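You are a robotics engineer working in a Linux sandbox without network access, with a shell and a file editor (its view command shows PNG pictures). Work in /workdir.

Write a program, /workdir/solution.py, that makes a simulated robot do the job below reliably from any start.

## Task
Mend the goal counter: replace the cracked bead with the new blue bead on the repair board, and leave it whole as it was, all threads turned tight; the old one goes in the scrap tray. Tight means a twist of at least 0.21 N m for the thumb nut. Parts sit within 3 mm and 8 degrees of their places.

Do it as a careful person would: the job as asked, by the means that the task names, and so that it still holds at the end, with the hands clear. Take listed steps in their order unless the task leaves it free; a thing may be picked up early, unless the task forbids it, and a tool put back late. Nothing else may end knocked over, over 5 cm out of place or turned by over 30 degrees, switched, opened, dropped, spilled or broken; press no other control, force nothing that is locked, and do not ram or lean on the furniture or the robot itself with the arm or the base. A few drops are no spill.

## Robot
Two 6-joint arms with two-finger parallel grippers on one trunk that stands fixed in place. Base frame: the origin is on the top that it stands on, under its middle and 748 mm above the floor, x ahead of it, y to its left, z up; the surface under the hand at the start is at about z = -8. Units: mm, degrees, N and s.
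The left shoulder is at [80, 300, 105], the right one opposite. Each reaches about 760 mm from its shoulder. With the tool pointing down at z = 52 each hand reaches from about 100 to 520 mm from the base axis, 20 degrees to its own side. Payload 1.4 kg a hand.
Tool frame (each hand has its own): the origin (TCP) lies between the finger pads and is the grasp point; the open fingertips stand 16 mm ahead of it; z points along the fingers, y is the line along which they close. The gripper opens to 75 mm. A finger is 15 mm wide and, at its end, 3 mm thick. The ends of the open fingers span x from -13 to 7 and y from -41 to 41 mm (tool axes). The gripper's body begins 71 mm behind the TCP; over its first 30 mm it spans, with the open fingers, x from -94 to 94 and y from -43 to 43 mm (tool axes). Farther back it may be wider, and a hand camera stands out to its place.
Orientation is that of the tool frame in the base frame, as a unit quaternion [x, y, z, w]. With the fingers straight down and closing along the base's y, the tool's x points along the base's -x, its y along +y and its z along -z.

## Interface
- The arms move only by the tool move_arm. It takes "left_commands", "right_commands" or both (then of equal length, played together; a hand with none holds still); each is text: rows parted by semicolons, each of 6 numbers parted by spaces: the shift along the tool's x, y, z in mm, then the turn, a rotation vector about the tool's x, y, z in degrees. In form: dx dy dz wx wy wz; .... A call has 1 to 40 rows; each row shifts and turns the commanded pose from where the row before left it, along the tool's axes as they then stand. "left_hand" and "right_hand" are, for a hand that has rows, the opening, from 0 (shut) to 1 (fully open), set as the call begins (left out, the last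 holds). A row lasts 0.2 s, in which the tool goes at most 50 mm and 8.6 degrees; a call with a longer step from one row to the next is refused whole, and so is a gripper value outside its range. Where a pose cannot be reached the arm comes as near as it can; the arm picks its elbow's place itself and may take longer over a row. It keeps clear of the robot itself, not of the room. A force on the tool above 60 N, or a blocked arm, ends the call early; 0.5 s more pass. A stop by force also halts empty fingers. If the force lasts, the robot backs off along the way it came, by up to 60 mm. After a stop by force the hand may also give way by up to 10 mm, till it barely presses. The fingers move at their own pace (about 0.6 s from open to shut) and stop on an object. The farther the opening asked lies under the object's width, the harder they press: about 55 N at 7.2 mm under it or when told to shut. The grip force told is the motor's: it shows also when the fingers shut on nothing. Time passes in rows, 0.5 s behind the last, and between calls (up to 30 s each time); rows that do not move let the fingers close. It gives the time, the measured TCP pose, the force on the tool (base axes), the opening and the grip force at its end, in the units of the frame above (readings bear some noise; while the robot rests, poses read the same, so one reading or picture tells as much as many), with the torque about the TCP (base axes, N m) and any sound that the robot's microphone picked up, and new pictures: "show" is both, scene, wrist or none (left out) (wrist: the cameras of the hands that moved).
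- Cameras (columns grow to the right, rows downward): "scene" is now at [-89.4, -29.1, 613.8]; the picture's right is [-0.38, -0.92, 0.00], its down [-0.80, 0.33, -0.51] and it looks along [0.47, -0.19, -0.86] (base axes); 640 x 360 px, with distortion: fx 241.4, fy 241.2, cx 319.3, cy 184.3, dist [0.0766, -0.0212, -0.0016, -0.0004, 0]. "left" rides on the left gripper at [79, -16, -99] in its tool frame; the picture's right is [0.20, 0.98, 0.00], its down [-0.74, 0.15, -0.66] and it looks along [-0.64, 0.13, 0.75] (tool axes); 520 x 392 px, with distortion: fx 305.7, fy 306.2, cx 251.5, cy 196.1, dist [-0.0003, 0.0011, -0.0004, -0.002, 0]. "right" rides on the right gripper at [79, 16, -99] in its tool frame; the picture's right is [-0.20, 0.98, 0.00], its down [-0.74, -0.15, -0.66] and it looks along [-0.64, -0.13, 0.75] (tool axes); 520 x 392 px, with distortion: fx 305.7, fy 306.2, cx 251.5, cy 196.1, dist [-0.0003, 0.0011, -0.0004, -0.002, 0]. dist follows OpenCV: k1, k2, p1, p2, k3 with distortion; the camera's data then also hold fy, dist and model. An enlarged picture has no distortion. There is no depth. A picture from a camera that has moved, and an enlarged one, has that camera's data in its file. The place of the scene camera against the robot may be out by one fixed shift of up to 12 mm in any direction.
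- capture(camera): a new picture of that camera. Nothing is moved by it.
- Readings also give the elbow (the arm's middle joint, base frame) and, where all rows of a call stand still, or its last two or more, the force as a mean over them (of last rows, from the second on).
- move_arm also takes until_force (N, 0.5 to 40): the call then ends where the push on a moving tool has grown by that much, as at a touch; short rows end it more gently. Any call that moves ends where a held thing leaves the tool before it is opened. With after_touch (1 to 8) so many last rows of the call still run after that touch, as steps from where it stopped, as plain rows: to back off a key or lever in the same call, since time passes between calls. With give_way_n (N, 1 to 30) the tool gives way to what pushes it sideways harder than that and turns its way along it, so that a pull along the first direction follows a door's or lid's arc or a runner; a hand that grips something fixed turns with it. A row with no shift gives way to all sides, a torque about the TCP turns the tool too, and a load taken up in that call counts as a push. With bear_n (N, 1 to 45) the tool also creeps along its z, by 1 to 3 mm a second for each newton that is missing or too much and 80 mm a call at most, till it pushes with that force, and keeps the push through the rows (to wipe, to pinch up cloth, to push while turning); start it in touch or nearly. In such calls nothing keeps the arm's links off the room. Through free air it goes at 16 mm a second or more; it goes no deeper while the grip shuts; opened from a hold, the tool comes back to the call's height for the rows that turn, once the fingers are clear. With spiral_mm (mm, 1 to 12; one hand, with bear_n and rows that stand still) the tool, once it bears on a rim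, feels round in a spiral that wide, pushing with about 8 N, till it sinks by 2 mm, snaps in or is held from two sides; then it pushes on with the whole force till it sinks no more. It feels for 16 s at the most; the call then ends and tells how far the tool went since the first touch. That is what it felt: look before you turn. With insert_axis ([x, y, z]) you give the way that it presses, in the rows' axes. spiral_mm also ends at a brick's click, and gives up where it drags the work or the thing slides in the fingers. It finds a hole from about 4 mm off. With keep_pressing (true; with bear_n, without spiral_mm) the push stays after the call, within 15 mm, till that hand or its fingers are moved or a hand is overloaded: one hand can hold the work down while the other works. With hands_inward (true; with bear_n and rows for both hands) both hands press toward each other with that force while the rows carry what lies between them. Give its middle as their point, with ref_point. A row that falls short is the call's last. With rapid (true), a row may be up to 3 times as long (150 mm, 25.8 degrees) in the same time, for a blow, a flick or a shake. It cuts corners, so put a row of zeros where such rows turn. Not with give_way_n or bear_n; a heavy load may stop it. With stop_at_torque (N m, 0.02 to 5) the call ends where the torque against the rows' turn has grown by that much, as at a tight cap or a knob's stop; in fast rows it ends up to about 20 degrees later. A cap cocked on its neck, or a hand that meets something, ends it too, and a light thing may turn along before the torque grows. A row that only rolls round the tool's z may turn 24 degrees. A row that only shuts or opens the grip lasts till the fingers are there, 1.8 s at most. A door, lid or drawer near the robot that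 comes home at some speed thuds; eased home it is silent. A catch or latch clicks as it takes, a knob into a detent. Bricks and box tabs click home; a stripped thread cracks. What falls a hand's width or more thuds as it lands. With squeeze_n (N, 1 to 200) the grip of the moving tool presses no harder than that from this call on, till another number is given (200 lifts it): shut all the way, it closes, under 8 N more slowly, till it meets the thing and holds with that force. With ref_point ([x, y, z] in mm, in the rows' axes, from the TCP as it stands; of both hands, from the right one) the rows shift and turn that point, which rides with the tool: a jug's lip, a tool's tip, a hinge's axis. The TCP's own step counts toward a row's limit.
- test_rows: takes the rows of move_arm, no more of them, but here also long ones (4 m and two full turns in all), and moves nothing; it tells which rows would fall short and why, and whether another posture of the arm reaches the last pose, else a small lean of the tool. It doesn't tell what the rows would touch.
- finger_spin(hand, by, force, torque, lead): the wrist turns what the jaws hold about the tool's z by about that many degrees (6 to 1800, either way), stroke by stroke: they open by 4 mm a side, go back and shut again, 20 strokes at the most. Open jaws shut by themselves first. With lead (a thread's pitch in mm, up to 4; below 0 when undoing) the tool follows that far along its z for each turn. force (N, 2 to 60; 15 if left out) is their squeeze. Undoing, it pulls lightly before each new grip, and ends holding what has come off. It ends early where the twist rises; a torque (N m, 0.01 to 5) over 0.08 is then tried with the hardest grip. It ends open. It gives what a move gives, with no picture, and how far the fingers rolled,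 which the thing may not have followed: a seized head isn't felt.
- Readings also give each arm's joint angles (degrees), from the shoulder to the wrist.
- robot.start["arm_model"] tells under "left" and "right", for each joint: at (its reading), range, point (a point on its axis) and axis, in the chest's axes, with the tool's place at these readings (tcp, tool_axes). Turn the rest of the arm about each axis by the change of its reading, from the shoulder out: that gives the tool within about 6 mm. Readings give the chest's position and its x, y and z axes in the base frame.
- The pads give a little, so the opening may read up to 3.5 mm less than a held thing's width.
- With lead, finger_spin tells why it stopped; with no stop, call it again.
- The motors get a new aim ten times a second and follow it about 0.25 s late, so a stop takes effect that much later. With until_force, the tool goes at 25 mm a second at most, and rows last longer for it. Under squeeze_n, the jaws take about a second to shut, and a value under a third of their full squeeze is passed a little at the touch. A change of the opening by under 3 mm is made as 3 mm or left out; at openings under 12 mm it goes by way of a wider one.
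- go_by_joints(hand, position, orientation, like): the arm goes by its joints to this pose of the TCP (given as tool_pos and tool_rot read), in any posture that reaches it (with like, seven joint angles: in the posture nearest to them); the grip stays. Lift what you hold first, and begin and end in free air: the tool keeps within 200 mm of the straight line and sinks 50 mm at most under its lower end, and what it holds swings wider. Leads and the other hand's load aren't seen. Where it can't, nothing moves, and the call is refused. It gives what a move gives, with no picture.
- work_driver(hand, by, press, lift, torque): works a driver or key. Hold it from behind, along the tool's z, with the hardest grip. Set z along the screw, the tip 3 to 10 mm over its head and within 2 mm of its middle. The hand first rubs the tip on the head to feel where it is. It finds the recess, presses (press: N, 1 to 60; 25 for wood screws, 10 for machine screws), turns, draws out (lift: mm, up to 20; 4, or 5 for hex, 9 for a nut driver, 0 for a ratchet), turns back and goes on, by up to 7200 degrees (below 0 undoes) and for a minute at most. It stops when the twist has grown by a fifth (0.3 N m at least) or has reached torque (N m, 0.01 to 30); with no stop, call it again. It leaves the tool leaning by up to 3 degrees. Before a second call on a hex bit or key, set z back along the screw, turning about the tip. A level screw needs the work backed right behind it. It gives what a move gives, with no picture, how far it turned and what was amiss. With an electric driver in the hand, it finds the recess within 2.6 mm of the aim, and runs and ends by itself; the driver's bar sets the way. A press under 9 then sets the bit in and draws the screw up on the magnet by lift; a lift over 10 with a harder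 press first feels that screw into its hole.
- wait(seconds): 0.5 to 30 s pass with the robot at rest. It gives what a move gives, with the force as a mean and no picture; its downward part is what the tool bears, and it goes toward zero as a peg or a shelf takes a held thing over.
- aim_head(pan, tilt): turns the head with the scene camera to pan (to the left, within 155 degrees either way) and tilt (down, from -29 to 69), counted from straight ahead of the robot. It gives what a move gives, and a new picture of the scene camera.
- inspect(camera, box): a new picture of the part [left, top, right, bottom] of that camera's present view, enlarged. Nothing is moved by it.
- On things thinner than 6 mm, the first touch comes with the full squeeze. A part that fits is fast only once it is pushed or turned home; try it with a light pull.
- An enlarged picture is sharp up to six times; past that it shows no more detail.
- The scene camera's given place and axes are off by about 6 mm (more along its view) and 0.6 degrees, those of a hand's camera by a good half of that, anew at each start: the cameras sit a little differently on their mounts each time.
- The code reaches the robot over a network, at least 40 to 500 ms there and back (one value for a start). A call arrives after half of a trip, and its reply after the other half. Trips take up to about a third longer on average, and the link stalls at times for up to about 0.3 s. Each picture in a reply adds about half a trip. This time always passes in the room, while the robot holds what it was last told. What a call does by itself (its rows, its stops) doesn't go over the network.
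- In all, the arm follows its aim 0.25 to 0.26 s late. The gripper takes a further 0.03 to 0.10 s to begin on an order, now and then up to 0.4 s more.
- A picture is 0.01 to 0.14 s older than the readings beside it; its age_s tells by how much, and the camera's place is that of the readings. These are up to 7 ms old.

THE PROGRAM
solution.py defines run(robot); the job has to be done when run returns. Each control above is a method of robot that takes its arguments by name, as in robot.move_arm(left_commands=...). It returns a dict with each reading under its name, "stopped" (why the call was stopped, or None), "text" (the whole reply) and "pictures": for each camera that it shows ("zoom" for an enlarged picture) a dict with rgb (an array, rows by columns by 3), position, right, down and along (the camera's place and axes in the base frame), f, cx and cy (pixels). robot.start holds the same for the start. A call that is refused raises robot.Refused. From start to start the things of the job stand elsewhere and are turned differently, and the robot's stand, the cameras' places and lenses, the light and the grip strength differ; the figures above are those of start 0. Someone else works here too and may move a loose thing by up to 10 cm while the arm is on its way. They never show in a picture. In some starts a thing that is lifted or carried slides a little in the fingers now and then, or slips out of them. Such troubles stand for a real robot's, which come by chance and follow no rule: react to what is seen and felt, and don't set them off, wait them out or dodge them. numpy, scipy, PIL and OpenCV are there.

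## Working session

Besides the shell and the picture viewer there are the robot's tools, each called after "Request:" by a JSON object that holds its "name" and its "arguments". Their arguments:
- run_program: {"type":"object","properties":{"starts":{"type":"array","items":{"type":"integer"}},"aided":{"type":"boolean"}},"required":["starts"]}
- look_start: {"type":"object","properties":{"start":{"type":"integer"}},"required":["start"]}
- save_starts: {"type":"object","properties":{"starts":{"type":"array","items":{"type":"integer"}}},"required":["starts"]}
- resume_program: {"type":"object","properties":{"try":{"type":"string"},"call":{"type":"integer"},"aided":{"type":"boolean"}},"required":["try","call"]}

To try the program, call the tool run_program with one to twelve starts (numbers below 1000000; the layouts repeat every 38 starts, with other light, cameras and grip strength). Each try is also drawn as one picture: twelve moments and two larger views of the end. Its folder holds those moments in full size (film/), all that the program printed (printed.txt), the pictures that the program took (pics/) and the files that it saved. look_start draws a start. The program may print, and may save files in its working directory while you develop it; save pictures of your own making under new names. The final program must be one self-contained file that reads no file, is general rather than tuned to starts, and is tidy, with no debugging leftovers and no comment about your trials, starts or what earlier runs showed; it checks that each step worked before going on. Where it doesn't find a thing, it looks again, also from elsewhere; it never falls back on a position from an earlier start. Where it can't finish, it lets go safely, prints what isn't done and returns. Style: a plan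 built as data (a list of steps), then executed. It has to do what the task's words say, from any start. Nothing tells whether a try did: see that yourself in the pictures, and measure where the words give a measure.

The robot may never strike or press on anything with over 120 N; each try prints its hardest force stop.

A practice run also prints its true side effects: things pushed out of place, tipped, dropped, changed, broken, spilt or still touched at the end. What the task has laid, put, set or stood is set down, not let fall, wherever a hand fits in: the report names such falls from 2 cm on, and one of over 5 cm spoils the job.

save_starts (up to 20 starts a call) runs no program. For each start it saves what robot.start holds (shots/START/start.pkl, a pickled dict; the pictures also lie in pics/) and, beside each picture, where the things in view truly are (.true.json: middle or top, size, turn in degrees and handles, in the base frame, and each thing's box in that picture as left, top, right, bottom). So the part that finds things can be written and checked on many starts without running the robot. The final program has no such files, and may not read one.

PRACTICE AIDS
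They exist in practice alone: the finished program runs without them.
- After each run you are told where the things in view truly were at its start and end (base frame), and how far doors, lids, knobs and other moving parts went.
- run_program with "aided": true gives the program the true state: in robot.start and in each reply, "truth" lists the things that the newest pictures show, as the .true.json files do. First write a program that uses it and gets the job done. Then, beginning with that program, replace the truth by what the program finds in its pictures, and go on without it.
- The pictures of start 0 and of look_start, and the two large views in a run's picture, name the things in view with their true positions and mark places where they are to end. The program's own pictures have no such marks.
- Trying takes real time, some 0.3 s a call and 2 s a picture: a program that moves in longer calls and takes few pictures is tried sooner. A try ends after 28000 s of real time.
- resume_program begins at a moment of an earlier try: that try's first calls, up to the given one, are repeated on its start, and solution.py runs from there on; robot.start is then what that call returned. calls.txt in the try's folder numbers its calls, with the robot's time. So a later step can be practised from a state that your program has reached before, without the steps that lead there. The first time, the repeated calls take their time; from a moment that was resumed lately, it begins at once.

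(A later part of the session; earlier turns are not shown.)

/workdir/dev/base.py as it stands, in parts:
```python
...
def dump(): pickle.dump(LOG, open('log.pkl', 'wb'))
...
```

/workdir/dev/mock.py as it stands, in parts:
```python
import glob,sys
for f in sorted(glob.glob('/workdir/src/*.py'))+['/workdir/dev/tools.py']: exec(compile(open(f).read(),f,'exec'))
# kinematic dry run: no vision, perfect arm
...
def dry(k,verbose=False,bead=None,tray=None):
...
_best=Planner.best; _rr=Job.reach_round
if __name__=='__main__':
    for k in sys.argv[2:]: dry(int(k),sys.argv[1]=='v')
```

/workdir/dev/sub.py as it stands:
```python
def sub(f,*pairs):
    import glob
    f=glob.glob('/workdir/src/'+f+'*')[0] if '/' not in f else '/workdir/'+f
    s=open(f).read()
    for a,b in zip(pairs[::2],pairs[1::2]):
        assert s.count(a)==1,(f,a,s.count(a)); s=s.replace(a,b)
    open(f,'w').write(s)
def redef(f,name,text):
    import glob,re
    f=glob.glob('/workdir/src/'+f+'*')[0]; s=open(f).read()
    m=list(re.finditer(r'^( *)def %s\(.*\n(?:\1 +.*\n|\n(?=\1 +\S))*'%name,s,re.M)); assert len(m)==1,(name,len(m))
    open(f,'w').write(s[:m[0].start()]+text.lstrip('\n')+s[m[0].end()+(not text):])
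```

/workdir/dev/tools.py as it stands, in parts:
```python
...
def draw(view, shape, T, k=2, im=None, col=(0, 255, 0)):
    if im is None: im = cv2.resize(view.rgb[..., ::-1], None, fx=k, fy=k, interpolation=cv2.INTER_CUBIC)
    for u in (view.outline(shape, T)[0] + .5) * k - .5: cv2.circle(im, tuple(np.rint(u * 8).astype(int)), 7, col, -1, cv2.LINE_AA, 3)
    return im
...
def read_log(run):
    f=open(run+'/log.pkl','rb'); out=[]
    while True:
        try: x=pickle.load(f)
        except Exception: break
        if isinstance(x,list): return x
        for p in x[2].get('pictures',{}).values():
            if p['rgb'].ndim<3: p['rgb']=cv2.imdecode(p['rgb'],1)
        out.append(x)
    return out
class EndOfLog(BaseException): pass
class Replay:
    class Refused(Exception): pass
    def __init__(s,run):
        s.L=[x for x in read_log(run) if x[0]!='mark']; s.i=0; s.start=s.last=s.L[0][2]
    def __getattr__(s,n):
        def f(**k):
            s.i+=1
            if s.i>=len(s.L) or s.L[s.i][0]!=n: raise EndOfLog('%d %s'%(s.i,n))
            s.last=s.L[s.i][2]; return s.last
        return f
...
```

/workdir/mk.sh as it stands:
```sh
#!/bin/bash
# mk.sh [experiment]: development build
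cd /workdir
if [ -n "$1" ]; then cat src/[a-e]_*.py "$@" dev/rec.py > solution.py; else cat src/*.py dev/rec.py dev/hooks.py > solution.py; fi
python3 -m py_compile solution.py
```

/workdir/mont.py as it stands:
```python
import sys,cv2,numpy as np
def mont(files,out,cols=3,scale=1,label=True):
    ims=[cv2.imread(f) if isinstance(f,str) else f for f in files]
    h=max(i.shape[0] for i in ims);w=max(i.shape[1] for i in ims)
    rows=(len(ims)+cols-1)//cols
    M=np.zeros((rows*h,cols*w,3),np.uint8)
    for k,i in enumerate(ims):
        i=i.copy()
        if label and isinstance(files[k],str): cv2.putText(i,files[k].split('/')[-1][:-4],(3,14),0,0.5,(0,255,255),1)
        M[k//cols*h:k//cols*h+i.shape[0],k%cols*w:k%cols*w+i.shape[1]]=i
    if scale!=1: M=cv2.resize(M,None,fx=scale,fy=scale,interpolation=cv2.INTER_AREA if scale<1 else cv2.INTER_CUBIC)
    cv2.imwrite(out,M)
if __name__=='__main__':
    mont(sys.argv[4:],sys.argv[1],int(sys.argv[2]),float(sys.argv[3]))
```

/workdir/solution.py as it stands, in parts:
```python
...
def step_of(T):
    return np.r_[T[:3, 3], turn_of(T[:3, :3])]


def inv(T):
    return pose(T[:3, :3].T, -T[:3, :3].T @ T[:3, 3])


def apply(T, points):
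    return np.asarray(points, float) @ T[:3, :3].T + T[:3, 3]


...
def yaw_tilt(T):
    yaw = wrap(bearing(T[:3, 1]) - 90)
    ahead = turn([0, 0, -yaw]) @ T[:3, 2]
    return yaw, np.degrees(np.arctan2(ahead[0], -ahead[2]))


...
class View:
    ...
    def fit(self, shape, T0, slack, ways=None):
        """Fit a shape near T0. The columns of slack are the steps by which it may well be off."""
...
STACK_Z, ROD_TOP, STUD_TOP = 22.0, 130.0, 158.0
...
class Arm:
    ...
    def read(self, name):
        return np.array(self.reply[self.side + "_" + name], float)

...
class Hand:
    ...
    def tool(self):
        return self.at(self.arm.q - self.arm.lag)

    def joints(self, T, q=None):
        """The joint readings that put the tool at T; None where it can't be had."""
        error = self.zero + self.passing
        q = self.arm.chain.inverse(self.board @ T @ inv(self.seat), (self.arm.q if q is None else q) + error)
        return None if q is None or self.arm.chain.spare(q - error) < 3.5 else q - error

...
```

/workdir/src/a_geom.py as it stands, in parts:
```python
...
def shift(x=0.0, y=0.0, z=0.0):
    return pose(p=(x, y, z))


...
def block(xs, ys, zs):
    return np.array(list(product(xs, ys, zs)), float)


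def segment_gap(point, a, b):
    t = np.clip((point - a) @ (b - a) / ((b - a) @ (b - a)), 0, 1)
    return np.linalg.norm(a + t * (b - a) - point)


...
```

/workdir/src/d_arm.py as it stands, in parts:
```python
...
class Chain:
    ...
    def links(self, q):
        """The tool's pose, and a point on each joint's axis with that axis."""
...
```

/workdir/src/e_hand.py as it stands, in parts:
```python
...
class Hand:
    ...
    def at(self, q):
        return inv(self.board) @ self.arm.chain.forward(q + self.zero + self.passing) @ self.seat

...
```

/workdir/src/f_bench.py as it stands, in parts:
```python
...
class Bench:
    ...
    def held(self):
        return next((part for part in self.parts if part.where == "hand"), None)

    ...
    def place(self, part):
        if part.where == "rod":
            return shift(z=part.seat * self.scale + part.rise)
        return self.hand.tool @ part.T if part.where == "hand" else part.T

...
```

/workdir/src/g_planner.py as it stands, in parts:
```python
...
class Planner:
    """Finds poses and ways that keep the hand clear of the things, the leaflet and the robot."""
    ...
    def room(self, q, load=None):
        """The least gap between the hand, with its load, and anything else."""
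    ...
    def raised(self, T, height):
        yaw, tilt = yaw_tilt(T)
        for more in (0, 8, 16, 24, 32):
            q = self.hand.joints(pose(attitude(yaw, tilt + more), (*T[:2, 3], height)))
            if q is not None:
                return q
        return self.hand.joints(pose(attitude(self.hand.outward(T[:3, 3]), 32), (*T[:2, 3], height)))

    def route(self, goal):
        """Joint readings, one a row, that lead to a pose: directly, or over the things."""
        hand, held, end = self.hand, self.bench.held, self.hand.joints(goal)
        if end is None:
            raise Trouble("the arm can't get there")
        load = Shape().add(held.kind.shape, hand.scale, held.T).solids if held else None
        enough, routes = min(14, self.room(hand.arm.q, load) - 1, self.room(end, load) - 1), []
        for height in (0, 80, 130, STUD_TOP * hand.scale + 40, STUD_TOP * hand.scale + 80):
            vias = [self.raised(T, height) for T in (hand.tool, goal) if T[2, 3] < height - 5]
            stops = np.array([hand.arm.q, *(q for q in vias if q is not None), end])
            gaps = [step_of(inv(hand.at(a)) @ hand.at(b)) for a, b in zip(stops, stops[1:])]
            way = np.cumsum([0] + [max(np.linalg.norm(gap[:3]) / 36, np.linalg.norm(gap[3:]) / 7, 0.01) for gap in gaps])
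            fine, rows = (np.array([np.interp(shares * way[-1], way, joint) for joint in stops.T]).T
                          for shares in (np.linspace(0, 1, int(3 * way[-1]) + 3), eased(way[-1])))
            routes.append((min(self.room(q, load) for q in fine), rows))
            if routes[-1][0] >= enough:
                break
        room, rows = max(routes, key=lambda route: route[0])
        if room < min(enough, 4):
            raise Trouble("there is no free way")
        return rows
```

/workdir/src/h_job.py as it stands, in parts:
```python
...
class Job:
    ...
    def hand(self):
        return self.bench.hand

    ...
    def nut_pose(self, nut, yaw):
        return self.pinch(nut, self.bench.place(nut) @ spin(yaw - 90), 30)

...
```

```bash
cd /workdir && cat > dev/rec.py <<'E'


# ---- development logging
import pickle, time, traceback, sys, os
np.set_printoptions(precision=2, suppress=True, linewidth=200, sign=' ', floatmode='fixed')
class Rec:
    def __init__(s, robot):
        s.r = robot; s.start = robot.start; s.Refused = robot.Refused; s.last = robot.start; s.i = 0
        s.f = open('log.pkl', 'wb'); pickle.dump(('start', {}, robot.start), s.f)
    def __getattr__(s, n):
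        def f(**k):
            r = getattr(s.r, n)(**k); s.last = r; s.i += 1
            light = dict(r); light['pictures'] = {c: {a: b for a, b in p.items() if a != 'rgb'} for c, p in r.get('pictures', {}).items()}
            pickle.dump((n, k, light), s.f); s.f.flush()
            return r
        return f
def truth(r, name):
    t = r['truth']; t = t['things'] if isinstance(t, dict) else t
    return [x for x in t if x['name'] == name]
_run = run
ROBOT = [None]
def run(robot):
    t = time.process_time(); ROBOT[0] = Rec(robot)
    try: _run(ROBOT[0])
    except Exception: traceback.print_exc(file=sys.stdout)
    finally: print('cpu %.0f calls %d' % (time.process_time() - t, ROBOT[0].i))
E
cat > dev/hooks.py <<'E'


# ---- development hooks
DBG = [None]; JOB = [None]; DRAW = [None]
def dbg(*a):
    if DBG[0] is None: DBG[0] = open('dbg.txt', 'w')
    R = ROBOT[0]
    print('[%d %.0f]' % (R.i, R.last.get('time_s', -1)), *['%.2f' % x if isinstance(x, (float, np.floating)) else x for x in a], file=DBG[0], flush=True)
def hook(cls, name, after=None, before=None):
    orig = getattr(cls, name)
    def f(s, *a, **k):
        pre = before(s, *a, **k) if before else None
        try: r = orig(s, *a, **k)
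        except Trouble as e:
            if not getattr(e, 'told', 0): dbg('!!', name, e); e.told = 1
            raise
        if after: after(s, pre, r, *a, **k)
        return r
    setattr(cls, name, f)
LASTFIT = [None]; DEPTH = [0]
def _fit_pre(s, *a, **k): DEPTH[0] += 1
def _fit_post(s, pre, r, shape, *a, **k):
    DEPTH[0] -= 1
    if DEPTH[0] == 0:
        LASTFIT[0] = r
        if DRAW[0]: DRAW[0](s, shape, r)
for n in ('fit', 'fit_best'): hook(View, n, _fit_post, _fit_pre)
def fq(): return 'q%.2f/%d' % (LASTFIT[0].quality, LASTFIT[0].count) if LASTFIT[0] else ''
def tool_txt(T): return '%s y%.0f t%.0f' % (T[:3, 3].round(1), *yaw_tilt(T))
hook(Job, '__init__', lambda s, *a: JOB.__setitem__(0, s))
hook(Hand, 'find_fingers', lambda s, p, r: dbg(' fingers', r, fq(), step_of(inv(s.arm.told_mount) @ s.mount)))
hook(Hand, 'locate', lambda s, p, r, *a, **k: dbg('  locate', r, fq(), 'd', s.tool[:3, 3] - p[:3, 3], 's%.3f' % s.scale, tool_txt(s.tool)), lambda s, *a, **k: s.tool)
hook(Hand, 'trim', lambda s, p, r, goal, *a, **k: dbg('  trim', r, 'n%d' % (ROBOT[0].i - p), apply(s.tool, (0, 0, 12)) - apply(goal, (0, 0, 12))) if ROBOT[0].i > p else None, lambda s, *a, **k: ROBOT[0].i)
hook(Hand, 'glide', lambda s, p, r, goal, *a, **k: dbg('  glide', tool_txt(goal), 'miss', s.tool[:3, 3] - goal[:3, 3], 'F', s.arm.read('contact_force').round(1), 'w', s.arm.width))
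hook(Hand, 'wiggle', lambda s, p, r, goal, rad: dbg('  wiggle', rad, 'miss', s.tool[:3, 3] - goal[:3, 3]))
hook(Arm, 'grip', lambda s, p, r, o, **k: dbg('  grip', float(o), k, 'w', s.width, 'f', float(s.read('finger_force'))))
def _take(s, p, r, reply):
    extra = [l for l in reply.get('text', '').split('\n') if l and (not l.startswith(('time_s', 'left', 'right', 'chest', 'head')) or 'reach' in l)]
    if extra and ROBOT[0] and ROBOT[0].i: dbg('  ##', ' | '.join(extra)[:300])
hook(Arm, 'take', _take)
hook(Bench, 'take_board', lambda s, p, r, *a: dbg(' board', fq(), s.hand.arm.side, step_of(s.hand.board), s.hand.scale))
hook(Bench, 'see_held', lambda s, p, r, v: dbg('  held', s.held.name, fq(), 'd', step_of(inv(p) @ s.held.T), 'at', step_of(s.place(s.held))), lambda s, v: s.held.T)
hook(Bench, 'see_on_rod', lambda s, p, r, v, part: dbg('  on rod', part.name, r, fq(), 'rise', p, '->', part.rise, step_of(v.T @ LASTFIT[0].T)[[0, 1, 3, 4]]), lambda s, v, part: part.rise)
hook(Bench, 'frame_lift', lambda s, p, r, part: dbg('  frame lift', r, fq()))
hook(Bench, 'see_lying', lambda s, p, r, part, sl: dbg('  lying', part.name, fq(), step_of(part.T), 'd', part.T[:3, 3] - p[:3, 3]), lambda s, part, sl: part.T)
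hook(Bench, 'spot_part', lambda s, p, r, v, part: dbg('  spot', part.name, r, step_of(part.T) if r else ''))
hook(Bench, 'spot_tray', lambda s, p, r, v: dbg('  tray', r, fq(), step_of(s.tray) if r else ''))
hook(Job, 'travel', lambda s, p, r, goal, *a, **k: dbg('  travel', tool_txt(goal), 'miss', s.hand.tool[:3, 3] - goal[:3, 3], 'w', s.arm.width))
hook(Job, 'stroke', lambda s, p, r, nut, a, b, sq: dbg('  stroke %.0f->%.0f' % (a, b), 'got %.1f' % yaw_tilt(s.hand.tool)[0], 'w', s.arm.width, 'f', float(s.arm.read('finger_force')), 'M', s.arm.read('moment'), 'off', (s.hand.tool - s.nut_pose(nut, b))[:3, 3], 'rise', nut.rise))
hook(Job, 'twist', lambda s, p, r: dbg('  twist %.3f' % r, 'yaw %.1f' % yaw_tilt(s.hand.tool)[0], 'w', s.arm.width, 'f', float(s.arm.read('finger_force')), 'F', s.arm.read('contact_force'), 'M', s.arm.read('moment')))
for n in ('raise_arms', 'learn_hand', 'read_beads', 'find_tray', 'pick_up', 'park', 'scrap', 'draw_off', 'thread_on', 'unscrew', 'screw_on', 'tighten', 'regroup', 'check_counter', 'give_up'):
    hook(Job, n, None, (lambda n: lambda s, *a: dbg('==', n, *[getattr(x, 'name', '') for x in a]))(n))
hook(Job, 'read_beads', lambda s, p, r: dbg('  beads', [b.name for b in s.bench.beads]))
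E
python3 - <<'E'
exec(open('/workdir/dev/sub.py').read())
sub('dev/tools.py',"""        for p in x[2].get('pictures',{}).values():
            if p['rgb'].ndim<3: p['rgb']=cv2.imdecode(p['rgb'],1)
        out.append(x)
    return out
""","""        out.append(x)
    return out
def with_pictures(run,i,r):
    r=dict(r); r['pictures']={c:(p if 'rgb' in p else dict(p,rgb=cv2.imread('%s/pics/%03d_%s.png'%(run,i+1,c))[...,::-1].copy())) for c,p in r.get('pictures',{}).items()}
    return r
""","s.i=0; s.start","s.i=0; s.run=run; s.start","s.last=s.L[s.i][2]; return s.last","s.last=with_pictures(s.run,s.i,s.L[s.i][2]); return s.last")
E
cat > dev/replay.py <<'E'
"""replay.py run first last [new]: replays a run, drawing the fits of calls first..last into /tmp/ov"""
import sys,glob,os,shutil
rdir=sys.argv[1].rstrip('/'); lo,hi=int(sys.argv[2]),int(sys.argv[3])
files=sorted(glob.glob('/workdir/src/*.py'))+['/workdir/dev/rec.py','/workdir/dev/hooks.py'] if 'new' in sys.argv else [rdir+'/solution.py']
for f in files+['/workdir/dev/tools.py']: exec(compile(open(f).read(),f,'exec'))
shutil.rmtree('/tmp/ov',ignore_errors=True); os.makedirs('/tmp/ov')
IM={}
def _draw(view,shape,fit):
    i=ROBOT[0].i
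    if i>hi: raise EndOfLog
    if i<lo: return
    im,n=IM.get(i,(None,0)); col=[(0,255,0),(0,0,255),(255,0,255),(0,255,255),(255,255,0)][n%5]
    im=draw(view,shape,fit.T,2,im,col); cv2.putText(im,'%d q%.2f/%d'%(i,fit.quality,fit.count),(4,22+22*n),0,.7,col,2)
    IM.clear(); IM[i]=(im,n+1); cv2.imwrite('/tmp/ov/%03d.png'%i,im)
DRAW[0]=_draw; DBG[0]=open('/tmp/ov/dbg.txt','w'); ROBOT[0]=Replay(rdir)
if __name__=='__main__':
    try: _run(ROBOT[0])
    except EndOfLog as e: print('end',e)
    print(' '.join(sorted(x[:-4] for x in os.listdir('/tmp/ov') if x.endswith('png'))))
E
cat > t.py <<'E'
__name__='x'
exec(open('dev/mock.py').read())
orig=Planner.route
def route(p,goal):
    try: return orig(p,goal)
    except Trouble as e:
        h=p.hand; print(e,h.tool[:3,3],yaw_tilt(h.tool),goal[:3,3],yaw_tilt(goal),h.arm.q,h.joints(goal),p.room(h.arm.q),p.room(h.joints(goal)),h.foot); raise SystemExit
Planner.route=route
dry(29,True)
E
python3 t.py
```

```text
there is no free way [151.49 -36.40  48.84] (np.float64(103.76492427409573), np.float64(36.00979697459415)) [-149.80    9.20   48.19] (np.float64(-156.47827441040528), np.float64(31.999999999999993)) [ 21.45 -28.11 145.72  31.37 109.27  28.84] [-34.17  19.01  99.40  54.40 121.26  76.34] 13.365711759124478 14.164789087742989 [ 103.73 -264.23   59.26]
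```

```bash
cd /workdir && cat > t.py <<'E'
__name__='x'
exec(open('dev/mock.py').read())
orig=Planner.route
def terms(self,q):
        tool = self.hand.at(q)
        local = apply(inv(tool), self.points)
        gaps = [(faces[:, :3] @ local.T + faces[:, 3:]).max(0).min() for faces in self.body.solids]
        flange, (_, shoulder, elbow, *_), _ = self.hand.arm.chain.links(q)
        lens, corners = apply(flange, self.lens), apply(tool, block((-94, 100), (-60, 60), (-70,)))
        return np.array([min(gaps), apply(tool, self.lens)[2] - 28, segment_gap(lens, shoulder * [1, 1, 0], shoulder) - 80,
                   segment_gap(lens, shoulder, elbow) - 75, (160 + 0.3 * corners[:, 2] - corners[:, 1]).min()]).round()
def route(p,goal):
    try: return orig(p,goal)
    except Trouble as e:
        h=p.hand
        for height in (80,130,200,240):
            vias=[p.raised(T,height) for T in (h.tool,goal)]; print(height,vias)
        st=[h.arm.q]+[v for v in vias if v is not None]+[h.joints(goal)]
        for a,b in zip(st,st[1:]):
            for t in np.linspace(0,1,7): q=a+t*(b-a); print(h.at(q)[:3,3].round(),terms(p,q))
        raise SystemExit
Planner.route=route
dry(29,True)
E
python3 t.py
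```

```text
80 [array([ 21.49, -29.57, 139.23,  39.34, 109.32,  28.85]), array([-34.17,  17.66,  93.83,  61.32, 121.26,  76.34])]
130 [array([ 21.49, -29.61, 127.88,  50.74, 109.32,  28.85]), array([-34.17,  17.25,  82.98,  72.58, 121.26,  76.34])]
200 [array([ 21.49, -26.13, 109.80,  65.33, 109.32,  28.85]), array([-41.84,   4.08,  85.07,  58.85,  90.00,   0.00])]
240 [array([ 21.49, -22.56,  97.94,  73.62, 109.32,  28.85]), array([-41.84,   7.30,  71.83,  68.87,  90.00,   0.00])]
[151.00 -36.00  49.00] [  13.00   58.00   42.00   48.00  196.00]
[155.00 -28.00  81.00] [  33.00   90.00   51.00   56.00  198.00]
[157.00 -22.00 114.00] [  57.00  123.00   65.00   70.00  202.00]
[157.00 -21.00 147.00] [  80.00  156.00   80.00   84.00  210.00]
[157.00 -23.00 179.00] [ 103.00  188.00   98.00   94.00  222.00]
[155.00 -28.00 210.00] [ 120.00  219.00  116.00  101.00  236.00]
[151.00 -36.00 240.00] [ 127.00  249.00  135.00  102.00  254.00]
[151.00 -36.00 240.00] [ 127.00  249.00  135.00  102.00  254.00]
[119.00 -10.00 244.00] [  97.00  256.00  147.00  106.00  222.00]
[  78.00   11.00  247.00] [  70.00  261.00  160.00  109.00  195.00]
[  29.00   26.00  248.00] [  55.00  264.00  172.00  112.00  175.00]
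[-27.00  32.00 247.00] [  66.00  264.00  184.00  115.00  166.00]
[-87.00  27.00 244.00] [  91.00  262.00  197.00  118.00  168.00]
[-150.00    9.00  240.00] [  97.00  258.00  210.00  122.00  183.00]
[-150.00    9.00  240.00] [  97.00  258.00  210.00  122.00  183.00]
[-150.00   14.00  206.00] [  67.00  233.00  209.00  136.00  165.00]
[-150.00   18.00  173.00] [  37.00  205.00  214.00  157.00  152.00]
[-150.00   19.00  140.00] [  19.00  174.00  224.00  182.00  146.00]
[-149.00   19.00  108.00] [   6.00  140.00  238.00  209.00  116.00]
[-149.00   15.00   77.00] [   8.00  103.00  254.00  235.00   86.00]
[-150.00    9.00   48.00] [  14.00   66.00  270.00  258.00   64.00]
```

```bash
cd /workdir && python3 - <<'E'
exec(open('dev/sub.py').read())
sub('g',"""        for height in (0, 80, 130, STUD_TOP * hand.scale + 40, STUD_TOP * hand.scale + 80):
            vias = [self.raised(T, height) for T in (hand.tool, goal) if T[2, 3] < height - 5]
""","""        for wider, height in product((0, 0.35), (0, 80, 130, STUD_TOP * hand.scale + 40, STUD_TOP * hand.scale + 80)):
            vias = [self.raised(shift(*wider * T[:2, 3]) @ T, height) for T in (hand.tool, goal) if T[2, 3] < height - 5]
""")
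E
python3 dev/mock.py q 29; ./mk.sh; ls runs/008_start4/pics | grep png | tr '\n' ' '
```

```text
29 l True r284 o111 st93 t788 cpu3 sw120 dr:0,28/15 dr:0,28/4 dr:0,28/6 dr:0,28/6 dr:0,36/6 pi:204,32/11 wa:0,0/3 wa:0,0/6 wa:0,0/6 wa:0,0/4 wa:0,0/14 wa:0,0/8 sw120 sw120
000_left.png 000_right.png 000_scene.png 003_scene.png 004_zoom.png 005_zoom.png 006_left.png 007_left.png 008_left.png 010_left.png 011_left.png 012_left.png 014_left.png 015_left.png 016_left.png 018_left.png 019_left.png 020_left.png 021_left.png 023_left.png 024_left.png 025_left.png 026_left.png 
```

```bash
cd /workdir && cat > mk.sh <<'E'
#!/bin/bash
# mk.sh [override files]: development build; mk.sh final: the clean program
cd /workdir
if [ "$1" = final ]; then cat src/*.py > solution.py; else cat src/*.py "$@" dev/rec.py dev/hooks.py > solution.py; fi
python3 -m py_compile solution.py
E
cat > dev/o_survey.py <<'E'

def repair_plan(bench):
    B = bench.hand.board
    print('scale %.3f' % bench.scale, 'bead', bench.new_bead.T[:3, 3], 'tray', step_of(bench.tray)[[0, 1, 5]], [b.name[:2] for b in bench.beads])
    return []
E
./mk.sh dev/o_survey.py
```

```text
(no output)
```

Request:
{"name": "run_program", "arguments": {"starts": [0,3,15,17,22,28], "aided": true}}

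```text
start 0: the program ran to its end; ended at 42 s after 20 calls; force stops 0; side effects: none; picture: runs/015_start0/film.png
truly, at the start (base frame, mm): blue bead middle [323.0, -203.0, 37.0], turned -43.0 degrees; blue bead middle [323.0, -203.0, 50.0], turned -43.0 degrees; blue bead middle [157.0, -182.0, 7.0], turned 107.0 degrees; blue bead middle [323.0, -203.0, 77.0], turned -43.0 degrees; white bead middle [323.0, -203.0, 90.0], turned -43.0 degrees; rubber bumper middle [323.0, -203.0, 101.0], turned -43.0 degrees; end bracket middle [329.0, -196.0, 131.0], turned -43.0 degrees; thumb nut middle [323.0, -203.0, 144.0], turned -43.0 degrees; cracked bead middle [323.0, -203.0, 63.0], turned -43.0 degrees; scrap top [409.0, -321.0, 5.0], turned -43.0 degrees; scrap tray middle [409.0, -321.0, 12.0], turned -43.0 degrees; counter frame middle [328.0, -197.0, 76.0], turned -43.0 degrees; repair board middle [323.0, -203.0, 6.0], turned -43.0 degrees; goal counter leaflet middle [500.0, -11.0, 125.0], turned -44.0 degrees; linen napkin middle [720.0, -541.0, 9.0], its own corners [[724.0, -515.0, -7.0], [807.0, -569.0, -5.0], [817.0, -550.0, 13.0], [631.0, -441.0, -7.0]], 28% lying open
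truly, at the end (base frame, mm): rubber bumper middle [323.0, -203.0, 26.0], turned -43.0 degrees; blue bead middle [323.0, -203.0, 37.0], turned -43.0 degrees; blue bead middle [323.0, -203.0, 50.0], turned -43.0 degrees; blue bead middle [157.0, -182.0, 7.0], turned 107.0 degrees; blue bead middle [323.0, -203.0, 77.0], turned -43.0 degrees; white bead middle [323.0, -203.0, 90.0], turned -43.0 degrees; rubber bumper middle [323.0, -203.0, 101.0], turned -43.0 degrees; end bracket middle [329.0, -196.0, 131.0], turned -43.0 degrees; thumb nut middle [323.0, -203.0, 144.0], turned -43.0 degrees; cracked bead middle [323.0, -203.0, 63.0], turned -43.0 degrees; scrap top [409.0, -321.0, 5.0], turned -43.0 degrees; counter frame middle [328.0, -197.0, 76.0], turned -43.0 degrees; scrap tray middle [409.0, -321.0, 12.0], turned -43.0 degrees; repair board middle [323.0, -203.0, 6.0], turned -43.0 degrees; goal counter leaflet middle [500.0, -11.0, 125.0], turned -44.0 degrees
scale 0.957 bead [-136.32  -97.94   -0.18] tray [148.55 -28.65  -0.13] ['bl', 'bl', 'cr', 'bl', 'wh']
The counter is mended.
cpu 8 calls 20

start 3: the program ran to its end; ended at 80 s after 36 calls; force stops 0; side effects: none; picture: runs/015_start3/film.png
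truly, at the start (base frame, mm): blue bead middle [312.0, 108.0, 42.0], turned -89.0 degrees; blue bead middle [312.0, 108.0, 56.0], turned -89.0 degrees; blue bead middle [270.0, 195.0, 12.0], turned -79.0 degrees; blue bead middle [312.0, 108.0, 84.0], turned -89.0 degrees; white bead middle [312.0, 108.0, 98.0], turned -89.0 degrees; rubber bumper middle [312.0, 108.0, 109.0], turned -89.0 degrees; end bracket middle [322.0, 109.0, 141.0], turned -89.0 degrees; thumb nut middle [312.0, 108.0, 154.0], turned -89.0 degrees; cracked bead middle [312.0, 108.0, 70.0], turned -89.0 degrees; scrap top [189.0, 105.0, 9.0], turned 98.0 degrees; linen napkin middle [346.0, -412.0, 13.0], its own corners [[367.0, -397.0, -3.0], [386.0, -494.0, -1.0], [407.0, -488.0, 17.0], [355.0, -279.0, -3.0]], 28% lying open; counter frame middle [320.0, 109.0, 83.0], turned -89.0 degrees; repair board middle [312.0, 108.0, 11.0], turned -89.0 degrees; guest tray leaflet middle [594.0, -435.0, 129.0], turned -89.0 degrees; goal counter leaflet middle [585.0, 128.0, 129.0], turned -87.0 degrees; scrap tray middle [189.0, 105.0, 16.0], turned 98.0 degrees
truly, at the end (base frame, mm): rubber bumper middle [312.0, 108.0, 31.0], turned -89.0 degrees; blue bead middle [312.0, 108.0, 42.0], turned -89.0 degrees; blue bead middle [312.0, 108.0, 56.0], turned -89.0 degrees; blue bead middle [270.0, 195.0, 12.0], turned -79.0 degrees; blue bead middle [312.0, 108.0, 84.0], turned -89.0 degrees; white bead middle [312.0, 108.0, 98.0], turned -89.0 degrees; rubber bumper middle [312.0, 108.0, 109.0], turned -89.0 degrees; end bracket middle [322.0, 109.0, 141.0], turned -89.0 degrees; thumb nut middle [312.0, 108.0, 154.0], turned -89.0 degrees; cracked bead middle [312.0, 108.0, 70.0], turned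 -89.0 degrees; scrap top [189.0, 105.0, 9.0], turned 98.0 degrees; linen napkin middle [346.0, -412.0, 13.0], its own corners [[367.0, -397.0, -3.0], [386.0, -494.0, -1.0], [407.0, -488.0, 17.0], [355.0, -279.0, -3.0]], 28% lying open; counter frame middle [320.0, 109.0, 83.0], turned -89.0 degrees; repair board middle [312.0, 108.0, 11.0], turned -89.0 degrees; guest tray leaflet middle [594.0, -435.0, 129.0], turned -89.0 degrees; scrap tray middle [189.0, 105.0, 16.0], turned 98.0 degrees
scale 0.987 bead [-88.17 -39.86  -0.01] tray [   0.13 -121.88    7.04] ['bl', 'bl', 'cr', 'bl', 'wh']
The counter is mended.
cpu 42 calls 36

start 15: the program ran to its end; ended at 40 s after 20 calls; force stops 0; side effects: none; picture: runs/015_start15/film.png
truly, at the start (base frame, mm): rubber bumper middle [348.0, 351.0, 35.0], turned -91.0 degrees; blue bead middle [348.0, 351.0, 47.0], turned -91.0 degrees; blue bead middle [348.0, 351.0, 62.0], turned -91.0 degrees; blue bead middle [348.0, 351.0, 92.0], turned -91.0 degrees; white bead middle [348.0, 351.0, 107.0], turned -91.0 degrees; rubber bumper middle [348.0, 351.0, 120.0], turned -91.0 degrees; end bracket middle [358.0, 351.0, 154.0], turned -91.0 degrees; thumb nut middle [348.0, 351.0, 168.0], turned -91.0 degrees; cracked bead middle [348.0, 351.0, 77.0], turned -91.0 degrees; scrap top [345.0, 242.0, 11.0], turned 175.0 degrees; counter frame middle [357.0, 351.0, 92.0], turned -91.0 degrees; scrap tray middle [345.0, 242.0, 17.0], turned 175.0 degrees; repair board middle [348.0, 351.0, 13.0], turned -91.0 degrees; linen napkin middle [359.0, -171.0, 14.0], its own corners [[381.0, -157.0, -2.0], [396.0, -255.0, 0.0], [416.0, -249.0, 18.0], [374.0, -38.0, -2.0]], 28% lying open; goal counter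 leaflet middle [621.0, 329.0, 130.0], turned -91.0 degrees; guest tray leaflet middle [606.0, -204.0, 130.0], turned -91.0 degrees
truly, at the end (base frame, mm): rubber bumper middle [348.0, 351.0, 35.0], turned -91.0 degrees; blue bead middle [348.0, 351.0, 47.0], turned -91.0 degrees; blue bead middle [348.0, 351.0, 62.0], turned -91.0 degrees; blue bead middle [253.0, 414.0, 14.0], turned -28.0 degrees; blue bead middle [348.0, 351.0, 92.0], turned -91.0 degrees; white bead middle [348.0, 351.0, 107.0], turned -91.0 degrees; rubber bumper middle [348.0, 351.0, 120.0], turned -91.0 degrees; end bracket middle [358.0, 351.0, 154.0], turned -91.0 degrees; thumb nut middle [348.0, 351.0, 168.0], turned -91.0 degrees; cracked bead middle [348.0, 351.0, 77.0], turned -91.0 degrees; scrap top [345.0, 242.0, 11.0], turned 175.0 degrees; counter frame middle [357.0, 351.0, 92.0], turned -91.0 degrees; scrap tray middle [345.0, 242.0, 17.0], turned 175.0 degrees; repair board middle [348.0, 351.0, 13.0], turned -91.0 degrees; linen napkin middle [359.0, -171.0, 14.0], its own corners [[381.0, -157.0, -2.0], [396.0, -255.0, 0.0], [416.0, -249.0, 18.0], [374.0, -38.0, -2.0]], 28% lying open; goal counter leaflet middle [621.0, 329.0, 130.0], turned -91.0 degrees
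scale 1.077 bead [-61.07 -96.26  -0.07] tray [109.48   3.36  -3.08] ['bl', 'bl', 'cr', 'bl', 'wh']
The counter is mended.
cpu 8 calls 20

start 17: the program ran to its end; ended at 40 s after 19 calls; force stops 0; side effects: none; picture: runs/015_start17/film.png
truly, at the start (base frame, mm): rubber bumper middle [352.0, 345.0, 30.0], turned -96.0 degrees; blue bead middle [352.0, 345.0, 41.0], turned -96.0 degrees; blue bead middle [352.0, 345.0, 54.0], turned -96.0 degrees; blue bead middle [339.0, 435.0, 12.0], turned 171.0 degrees; blue bead middle [352.0, 345.0, 81.0], turned -96.0 degrees; white bead middle [352.0, 345.0, 94.0], turned -96.0 degrees; rubber bumper middle [352.0, 345.0, 105.0], turned -96.0 degrees; end bracket middle [361.0, 344.0, 135.0], turned -96.0 degrees; thumb nut middle [352.0, 345.0, 148.0], turned -96.0 degrees; cracked bead middle [352.0, 345.0, 68.0], turned -96.0 degrees; counter frame middle [360.0, 344.0, 80.0], turned -96.0 degrees; repair board middle [352.0, 345.0, 11.0], turned -96.0 degrees; linen napkin middle [321.0, -176.0, 13.0], its own corners [[344.0, -164.0, -3.0], [351.0, -262.0, 0.0], [372.0, -259.0, 18.0], [347.0, -45.0, -3.0]], 28% lying open; guest tray leaflet middle [565.0, -229.0, 129.0], turned -96.0 degrees; goal counter leaflet middle [624.0, 297.0, 129.0], turned -95.0 degrees; scrap tray middle [217.0, 385.0, 16.0], turned -98.0 degrees
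truly, at the end (base frame, mm): rubber bumper middle [352.0, 345.0, 30.0], turned -96.0 degrees; blue bead middle [352.0, 345.0, 41.0], turned -96.0 degrees; blue bead middle [352.0, 345.0, 54.0], turned -96.0 degrees; blue bead middle [339.0, 435.0, 12.0], turned 171.0 degrees; blue bead middle [352.0, 345.0, 81.0], turned -96.0 degrees; white bead middle [352.0, 345.0, 94.0], turned -96.0 degrees; rubber bumper middle [352.0, 345.0, 105.0], turned -96.0 degrees; end bracket middle [361.0, 344.0, 135.0], turned -96.0 degrees; thumb nut middle [352.0, 345.0, 148.0], turned -96.0 degrees; cracked bead middle [352.0, 345.0, 68.0], turned -96.0 degrees; scrap top [217.0, 385.0, 9.0], turned -98.0 degrees; counter frame middle [360.0, 344.0, 80.0], turned -96.0 degrees; repair board middle [352.0, 345.0, 11.0], turned -96.0 degrees; linen napkin middle [321.0, -176.0, 13.0], its own corners [[344.0, -164.0, -3.0], [351.0, -262.0, 0.0], [372.0, -259.0, 18.0], [347.0, -45.0, -3.0]], 28% lying open; scrap tray middle [217.0, 385.0, 16.0], turned -98.0 degrees; guest tray leaflet middle [565.0, -229.0, 129.0], turned -96.0 degrees
scale 0.947 bead [-88.08 -21.67   0.13] tray [ -26.33 -137.22   -2.78] ['bl', 'bl', 'cr', 'bl', 'wh']
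The counter is mended.
cpu 6 calls 19

start 22: the program ran to its end; ended at 40 s after 19 calls; force stops 0; side effects: none; picture: runs/015_start22/film.png
truly, at the start (base frame, mm): blue bead middle [328.0, 346.0, 40.0], turned -92.0 degrees; blue bead middle [328.0, 346.0, 55.0], turned -92.0 degrees; blue bead middle [340.0, 284.0, 8.0], turned -157.0 degrees; blue bead middle [328.0, 346.0, 84.0], turned -92.0 degrees; white bead middle [328.0, 346.0, 99.0], turned -92.0 degrees; rubber bumper middle [328.0, 346.0, 111.0], turned -92.0 degrees; end bracket middle [338.0, 346.0, 144.0], turned -92.0 degrees; thumb nut middle [328.0, 346.0, 158.0], turned -92.0 degrees; cracked bead middle [328.0, 346.0, 69.0], turned -92.0 degrees; scrap top [234.0, 347.0, 4.0], turned 98.0 degrees; counter frame middle [336.0, 346.0, 83.0], turned -92.0 degrees; repair board middle [328.0, 346.0, 6.0], turned -92.0 degrees; linen napkin middle [335.0, -175.0, 8.0], its own corners [[357.0, -161.0, -8.0], [371.0, -259.0, -6.0], [392.0, -255.0, 12.0], [351.0, -43.0, -8.0]], 28% lying open; guest tray leaflet middle [581.0, -211.0, 124.0], turned -92.0 degrees; goal counter leaflet middle [597.0, 339.0, 124.0], turned -92.0 degrees; scrap tray middle [234.0, 347.0, 11.0], turned 98.0 degrees
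truly, at the end (base frame, mm): rubber bumper middle [328.0, 346.0, 28.0], turned -92.0 degrees; blue bead middle [328.0, 346.0, 40.0], turned -92.0 degrees; blue bead middle [328.0, 346.0, 55.0], turned -92.0 degrees; blue bead middle [340.0, 284.0, 8.0], turned -157.0 degrees; blue bead middle [328.0, 346.0, 84.0], turned -92.0 degrees; white bead middle [328.0, 346.0, 99.0], turned -92.0 degrees; rubber bumper middle [328.0, 346.0, 111.0], turned -92.0 degrees; end bracket middle [338.0, 346.0, 144.0], turned -92.0 degrees; thumb nut middle [328.0, 346.0, 158.0], turned -92.0 degrees; cracked bead middle [328.0, 346.0, 69.0], turned -92.0 degrees; scrap top [234.0, 347.0, 4.0], turned 98.0 degrees; counter frame middle [336.0, 346.0, 83.0], turned -92.0 degrees; repair board middle [328.0, 346.0, 6.0], turned -92.0 degrees; scrap tray middle [234.0, 347.0, 11.0], turned 98.0 degrees; linen napkin middle [335.0, -175.0, 8.0], its own corners [[357.0, -161.0, -8.0], [371.0, -259.0, -6.0], [392.0, -255.0, 12.0], [351.0, -43.0, -8.0]], 28% lying open; goal counter leaflet middle [597.0, 339.0, 124.0], turned -92.0 degrees
scale 1.045 bead [ 61.49  14.43   0.17] tray [ -0.10 -91.00   9.51] ['bl', 'bl', 'cr', 'bl', 'wh']
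The counter is mended.
cpu 8 calls 19

start 28: the program ran to its end; ended at 81 s after 46 calls; force stops 0; side effects: none; picture: runs/015_start28/film.png
truly, at the start (base frame, mm): blue bead middle [283.0, 398.0, 46.0], turned -92.0 degrees; blue bead middle [283.0, 398.0, 61.0], turned -92.0 degrees; blue bead middle [135.0, 533.0, 14.0], turned 147.0 degrees; blue bead middle [283.0, 398.0, 90.0], turned -92.0 degrees; white bead middle [283.0, 398.0, 105.0], turned -92.0 degrees; rubber bumper middle [283.0, 398.0, 117.0], turned -92.0 degrees; end bracket middle [293.0, 398.0, 150.0], turned -92.0 degrees; thumb nut middle [283.0, 398.0, 164.0], turned -92.0 degrees; cracked bead middle [283.0, 398.0, 75.0], turned -92.0 degrees; scrap top [246.0, 243.0, 11.0], turned -92.0 degrees; guest tray leaflet middle [530.0, -162.0, 130.0], turned -92.0 degrees; linen napkin middle [283.0, -123.0, 14.0], its own corners [[306.0, -110.0, -2.0], [319.0, -208.0, 0.0], [339.0, -203.0, 18.0], [302.0, 9.0, -2.0]], 28% lying open; counter frame middle [291.0, 398.0, 89.0], turned -92.0 degrees; repair board middle [283.0, 398.0, 13.0], turned -92.0 degrees; blue shorts middle [236.0, 996.0, 23.0], its own corners (two of the hem, then the upper outer ends) [[161.0, 1027.0, -1.0], [338.0, 1028.0, -1.0], [225.0, 992.0, 18.0], [217.0, 1022.0, 25.0]], the middle of its top edge [167.0, 1039.0, 22.0], 21% lying open; scrap tray middle [246.0, 243.0, 18.0], turned -92.0 degrees
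truly, at the end (base frame, mm): rubber bumper middle [283.0, 398.0, 34.0], turned -92.0 degrees; blue bead middle [283.0, 398.0, 46.0], turned -92.0 degrees; blue bead middle [283.0, 398.0, 61.0], turned -92.0 degrees; blue bead middle [135.0, 533.0, 14.0], turned 147.0 degrees; blue bead middle [283.0, 398.0, 90.0], turned -92.0 degrees; white bead middle [283.0, 398.0, 105.0], turned -92.0 degrees; rubber bumper middle [283.0, 398.0, 117.0], turned -92.0 degrees; end bracket middle [293.0, 398.0, 150.0], turned -92.0 degrees; cracked bead middle [283.0, 398.0, 75.0], turned -92.0 degrees; scrap top [246.0, 243.0, 11.0], turned -92.0 degrees; counter frame middle [291.0, 398.0, 89.0], turned -92.0 degrees; repair board middle [283.0, 398.0, 13.0], turned -92.0 degrees; scrap tray middle [246.0, 243.0, 18.0], turned -92.0 degrees; guest tray leaflet middle [530.0, -162.0, 130.0], turned -92.0 degrees; linen napkin middle [283.0, -123.0, 14.0], its own corners [[306.0, -110.0, -2.0], [319.0, -208.0, 0.0], [339.0, -203.0, 18.0], [302.0, 9.0, -2.0]], 28% lying open; goal counter leaflet middle [555.0, 328.0, 130.0], turned -91.0 degrees
scale 1.041 bead [-131.66 -151.85   -0.58] tray [152.46 -28.88  -0.30] ['bl', 'bl', 'cr', 'bl', 'wh']
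The counter is mended.
cpu 22 calls 46
```

```bash
cd /workdir; cat runs/015_start3/dbg.txt | cut -c1-170; grep -h -E "tray|spot|fingers" runs/015_start{0,15,17,22,28}/dbg.txt | cut -c1-120; python3 dev/replay.py runs/015_start3 0 100
```

```text
[0 0] == raise_arms
[21 -1]  board q0.37/863 left [323.46 110.95   4.00  -0.20  -0.33 -88.53] 0.99
[21 -1] == learn_hand
[22 60]   travel [-51.30 -67.80 225.00] y53 t20 miss [-1.17  0.44 -2.61] w 75.00
[23 -1]  fingers True q0.82/152 [-0.15 -0.40  3.08  0.06  0.01  0.12]
[24 -1]   locate True q0.30/811 d [ 7.45  4.45  3.07] s0.991 [-45.00 -62.90 225.50] y54 t24
[25 65]   travel [-10.30 -48.90 205.00] y78 t20 miss [ 3.60 -1.83  5.01] w 75.00
[26 -1]   locate True q0.37/688 d [-0.28 -0.19  0.07] s0.993 [ -7.00 -50.90 210.10] y78 t20
[27 69]   travel [-43.90 -23.90 205.00] y29 t20 miss [-0.14  0.33 -2.84] w 75.00
[28 -1]   locate True q0.35/745 d [-0.31  2.01 -2.24] s0.983 [-44.40 -21.50 199.90] y29 t20
[29 71]   travel [-70.40 -47.60 110.00] y34 t12 miss [-0.33 -1.40  3.67] w 75.00
[30 -1]   locate True q0.32/972 d [-0.28  0.14  0.82] s0.986 [-71.10 -48.80 114.50] y34 t13
[31 75]   travel [-16.50 -83.40 130.00] y79 t12 miss [-2.33 -1.23  1.24] w 75.00
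[32 -1]   locate True q0.31/888 d [-1.14 -0.09  0.16] s0.987 [-19.90 -84.70 131.40] y79 t12
[32 -1] == read_beads
[33 -1]   locate True q0.30/888 d [ 0.17 -0.05 -0.09] s0.987 [-19.80 -84.80 131.30] y79 t12
[33 -1]   beads ['blue bead', 'blue bead', 'cracked bead', 'blue bead', 'white bead']
[34 79]   travel [-191.00   -5.30  285.60] y89 t40 miss [-0.57  5.49 -0.14] w 75.00
[34 79] == find_tray
[35 -1]   tray True q0.31/70 [   0.13 -121.88    0.00   -0.00    0.02    7.04]
[36 -1]   spot new bead True [-88.17 -39.86  -0.01  -0.02   0.01   0.00]
[6 -1]  fingers True q0.77/152 [-0.87 -5.33 -0.14  0.17  0.13  0.15]
[17 41] == find_tray
[18 -1]   tray False q0.41/932 
[19 -1]   tray True q0.42/113 [148.55 -28.65   0.00   0.03   0.26  -0.13]
[20 -1]   spot new bead True [-136.32  -97.94   -0.18   -0.00    0.02    0.00]
[6 -1]  fingers True q0.74/152 [-3.09  0.40 -1.28  0.00  0.09  0.02]
[17 39] == find_tray
[18 -1]   tray False q0.19/49 
[19 -1]   tray True q0.51/120 [109.48   3.36   0.00  -0.07  -0.05  -3.08]
[20 -1]   spot new bead True [-61.07 -96.26  -0.07  -0.03  -0.02  -0.00]
[6 -1]  fingers True q0.74/152 [ 1.11  1.17  3.17 -0.07  0.11  0.23]
[17 39] == find_tray
[18 -1]   tray True q0.43/81 [ -26.33 -137.22    0.00   -0.04   -0.01   -2.78]
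[19 -1]   spot new bead True [-88.08 -21.67   0.13   0.01   0.00  -0.00]
[6 -1]  fingers True q0.76/152 [-1.89  2.81  3.12  0.10  0.03  0.03]
[17 39] == find_tray
[18 -1]   tray True q0.37/103 [ -0.10 -91.00   0.00  -0.05  -0.05   9.51]
[19 -1]   spot new bead True [61.49 14.43  0.17  0.02  0.02 -0.00]
[12 -1]  fingers True q0.83/152 [-2.67 -1.51 -2.52  0.06 -0.07 -0.07]
[23 58] == find_tray
[24 -1]   tray True q0.46/108 [152.46 -28.88   0.00   0.12  -0.18  -0.30]
[25 -1]   spot new bead False 
[26 -1]   spot new bead False 
[28 -1]   spot new bead False 
[29 -1]   spot new bead False 
[30 -1]   spot new bead False 
[31 -1]   spot new bead False 
[32 -1]   spot new bead False 
[33 -1]   spot new bead False 
[34 -1]   spot new bead False 
[35 -1]   spot new bead False 
[37 -1]   spot new bead False 
[38 -1]   spot new bead False 
[39 -1]   spot new bead False 
[40 -1]   spot new bead False 
[41 -1]   spot new bead False 
[42 -1]   spot new bead False 
[43 -1]   spot new bead False 
[44 -1]   spot new bead False 
[46 -1]   spot new bead True [-131.66 -151.85   -0.58   -0.04   -0.01    0.00][ WARN:0@0.268] global loadsave.cpp:275 findDecoder imread_('runs/015_start3/pics/004_scene.png'): can't open/read file: check file path/integrity
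Traceback (most recent call last):
  File "/workdir/dev/replay.py", line 17, in <module>
    try: _run(ROBOT[0])
         ~~~~^^^^^^^^^^
  File "runs/015_start3/solution.py", line 1453, in run
    if not execute(job, survey_plan(job.bench)):
           ~~~~~~~^^^^^^^^^^^^^^^^^^^^^^^^^^^^^
  File "runs/015_start3/solution.py", line 1440, in execute
    todo.skill(job, *todo.parts)
    ~~~~~~~~~~^^^^^^^^^^^^^^^^^^
  File "runs/015_start3/solution.py", line 1016, in find_counter
    self.bench.find_counter()
    ~~~~~~~~~~~~~~~~~~~~~~~^^
  File "runs/015_start3/solution.py", line 743, in find_counter
    reply = self.robot.capture(camera="scene") if pan is None else self.robot.aim_head(pan=pan, tilt=52)
            ~~~~~~~~~~~~~~~~~~^^^^^^^^^^^^^^^^
  File "/workdir/dev/tools.py", line 30, in f
    s.last=with_pictures(s.run,s.i,s.L[s.i][2]); return s.last
           ~~~~~~~~~~~~~^^^^^^^^^^^^^^^^^^^^^^^
  File "/workdir/dev/tools.py", line 19, in with_pictures
    r=dict(r); r['pictures']={c:(p if 'rgb' in p else dict(p,rgb=cv2.imread('%s/pics/%03d_%s.png'%(run,i+1,c))[...,::-1].copy())) for c,p in r.get('pictures',{}).items()}
                                                                 ~~~~~~~~~~~~~~~~~~~~~~~~~~~~~~~~~~~~~~~~~~~~~^^^^^^^^^^
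TypeError: 'NoneType' object is not subscriptable
```

```bash
cd /workdir && ls runs/015_start3/pics | grep png | tr '\n' ' '; echo; cat runs/015_start3/calls.txt | tr '\n' ';'; cd runs/015_start3/pics; python3 /workdir/mont.py /tmp/a.png 4 0.6 $(ls *.png | sed -n 4,22p)
```

```text
000_left.png 000_right.png 000_scene.png 005_scene.png 006_zoom.png 007_zoom.png 008_zoom.png 010_zoom.png 011_zoom.png 013_scene.png 014_zoom.png 015_zoom.png 016_zoom.png 018_zoom.png 019_zoom.png 021_scene.png 022_zoom.png 023_zoom.png 024_zoom.png 026_scene.png 027_zoom.png 028_zoom.png 031_left.png 032_left.png 034_zoom.png 037_zoom.png 040_zoom.png 042_zoom.png 043_zoom.png 046_zoom.png 047_zoom.png 
1 5.5 s move_arm;2 10.9 s move_arm;3 11.0 s capture;4 11.2 s inspect;5 14.1 s inspect;6 16.8 s inspect;7 19.6 s inspect;8 22.5 s inspect;9 25.9 s aim_head;10 26.1 s inspect;11 28.8 s inspect;12 31.4 s inspect;13 34.2 s inspect;14 37.0 s inspect;15 41.4 s aim_head;16 41.6 s inspect;17 44.5 s inspect;18 47.3 s inspect;19 51.4 s aim_head;20 51.6 s inspect;21 54.3 s inspect;22 59.9 s move_arm;23 60.0 s capture;24 60.3 s capture;25 64.8 s move_arm;26 64.9 s inspect;27 68.6 s move_arm;28 68.7 s inspect;29 71.4 s move_arm;30 71.5 s inspect;31 75.0 s move_arm;32 75.1 s inspect;33 75.5 s inspect;34 79.0 s move_arm;35 79.1 s inspect;36 79.5 s inspect;
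```

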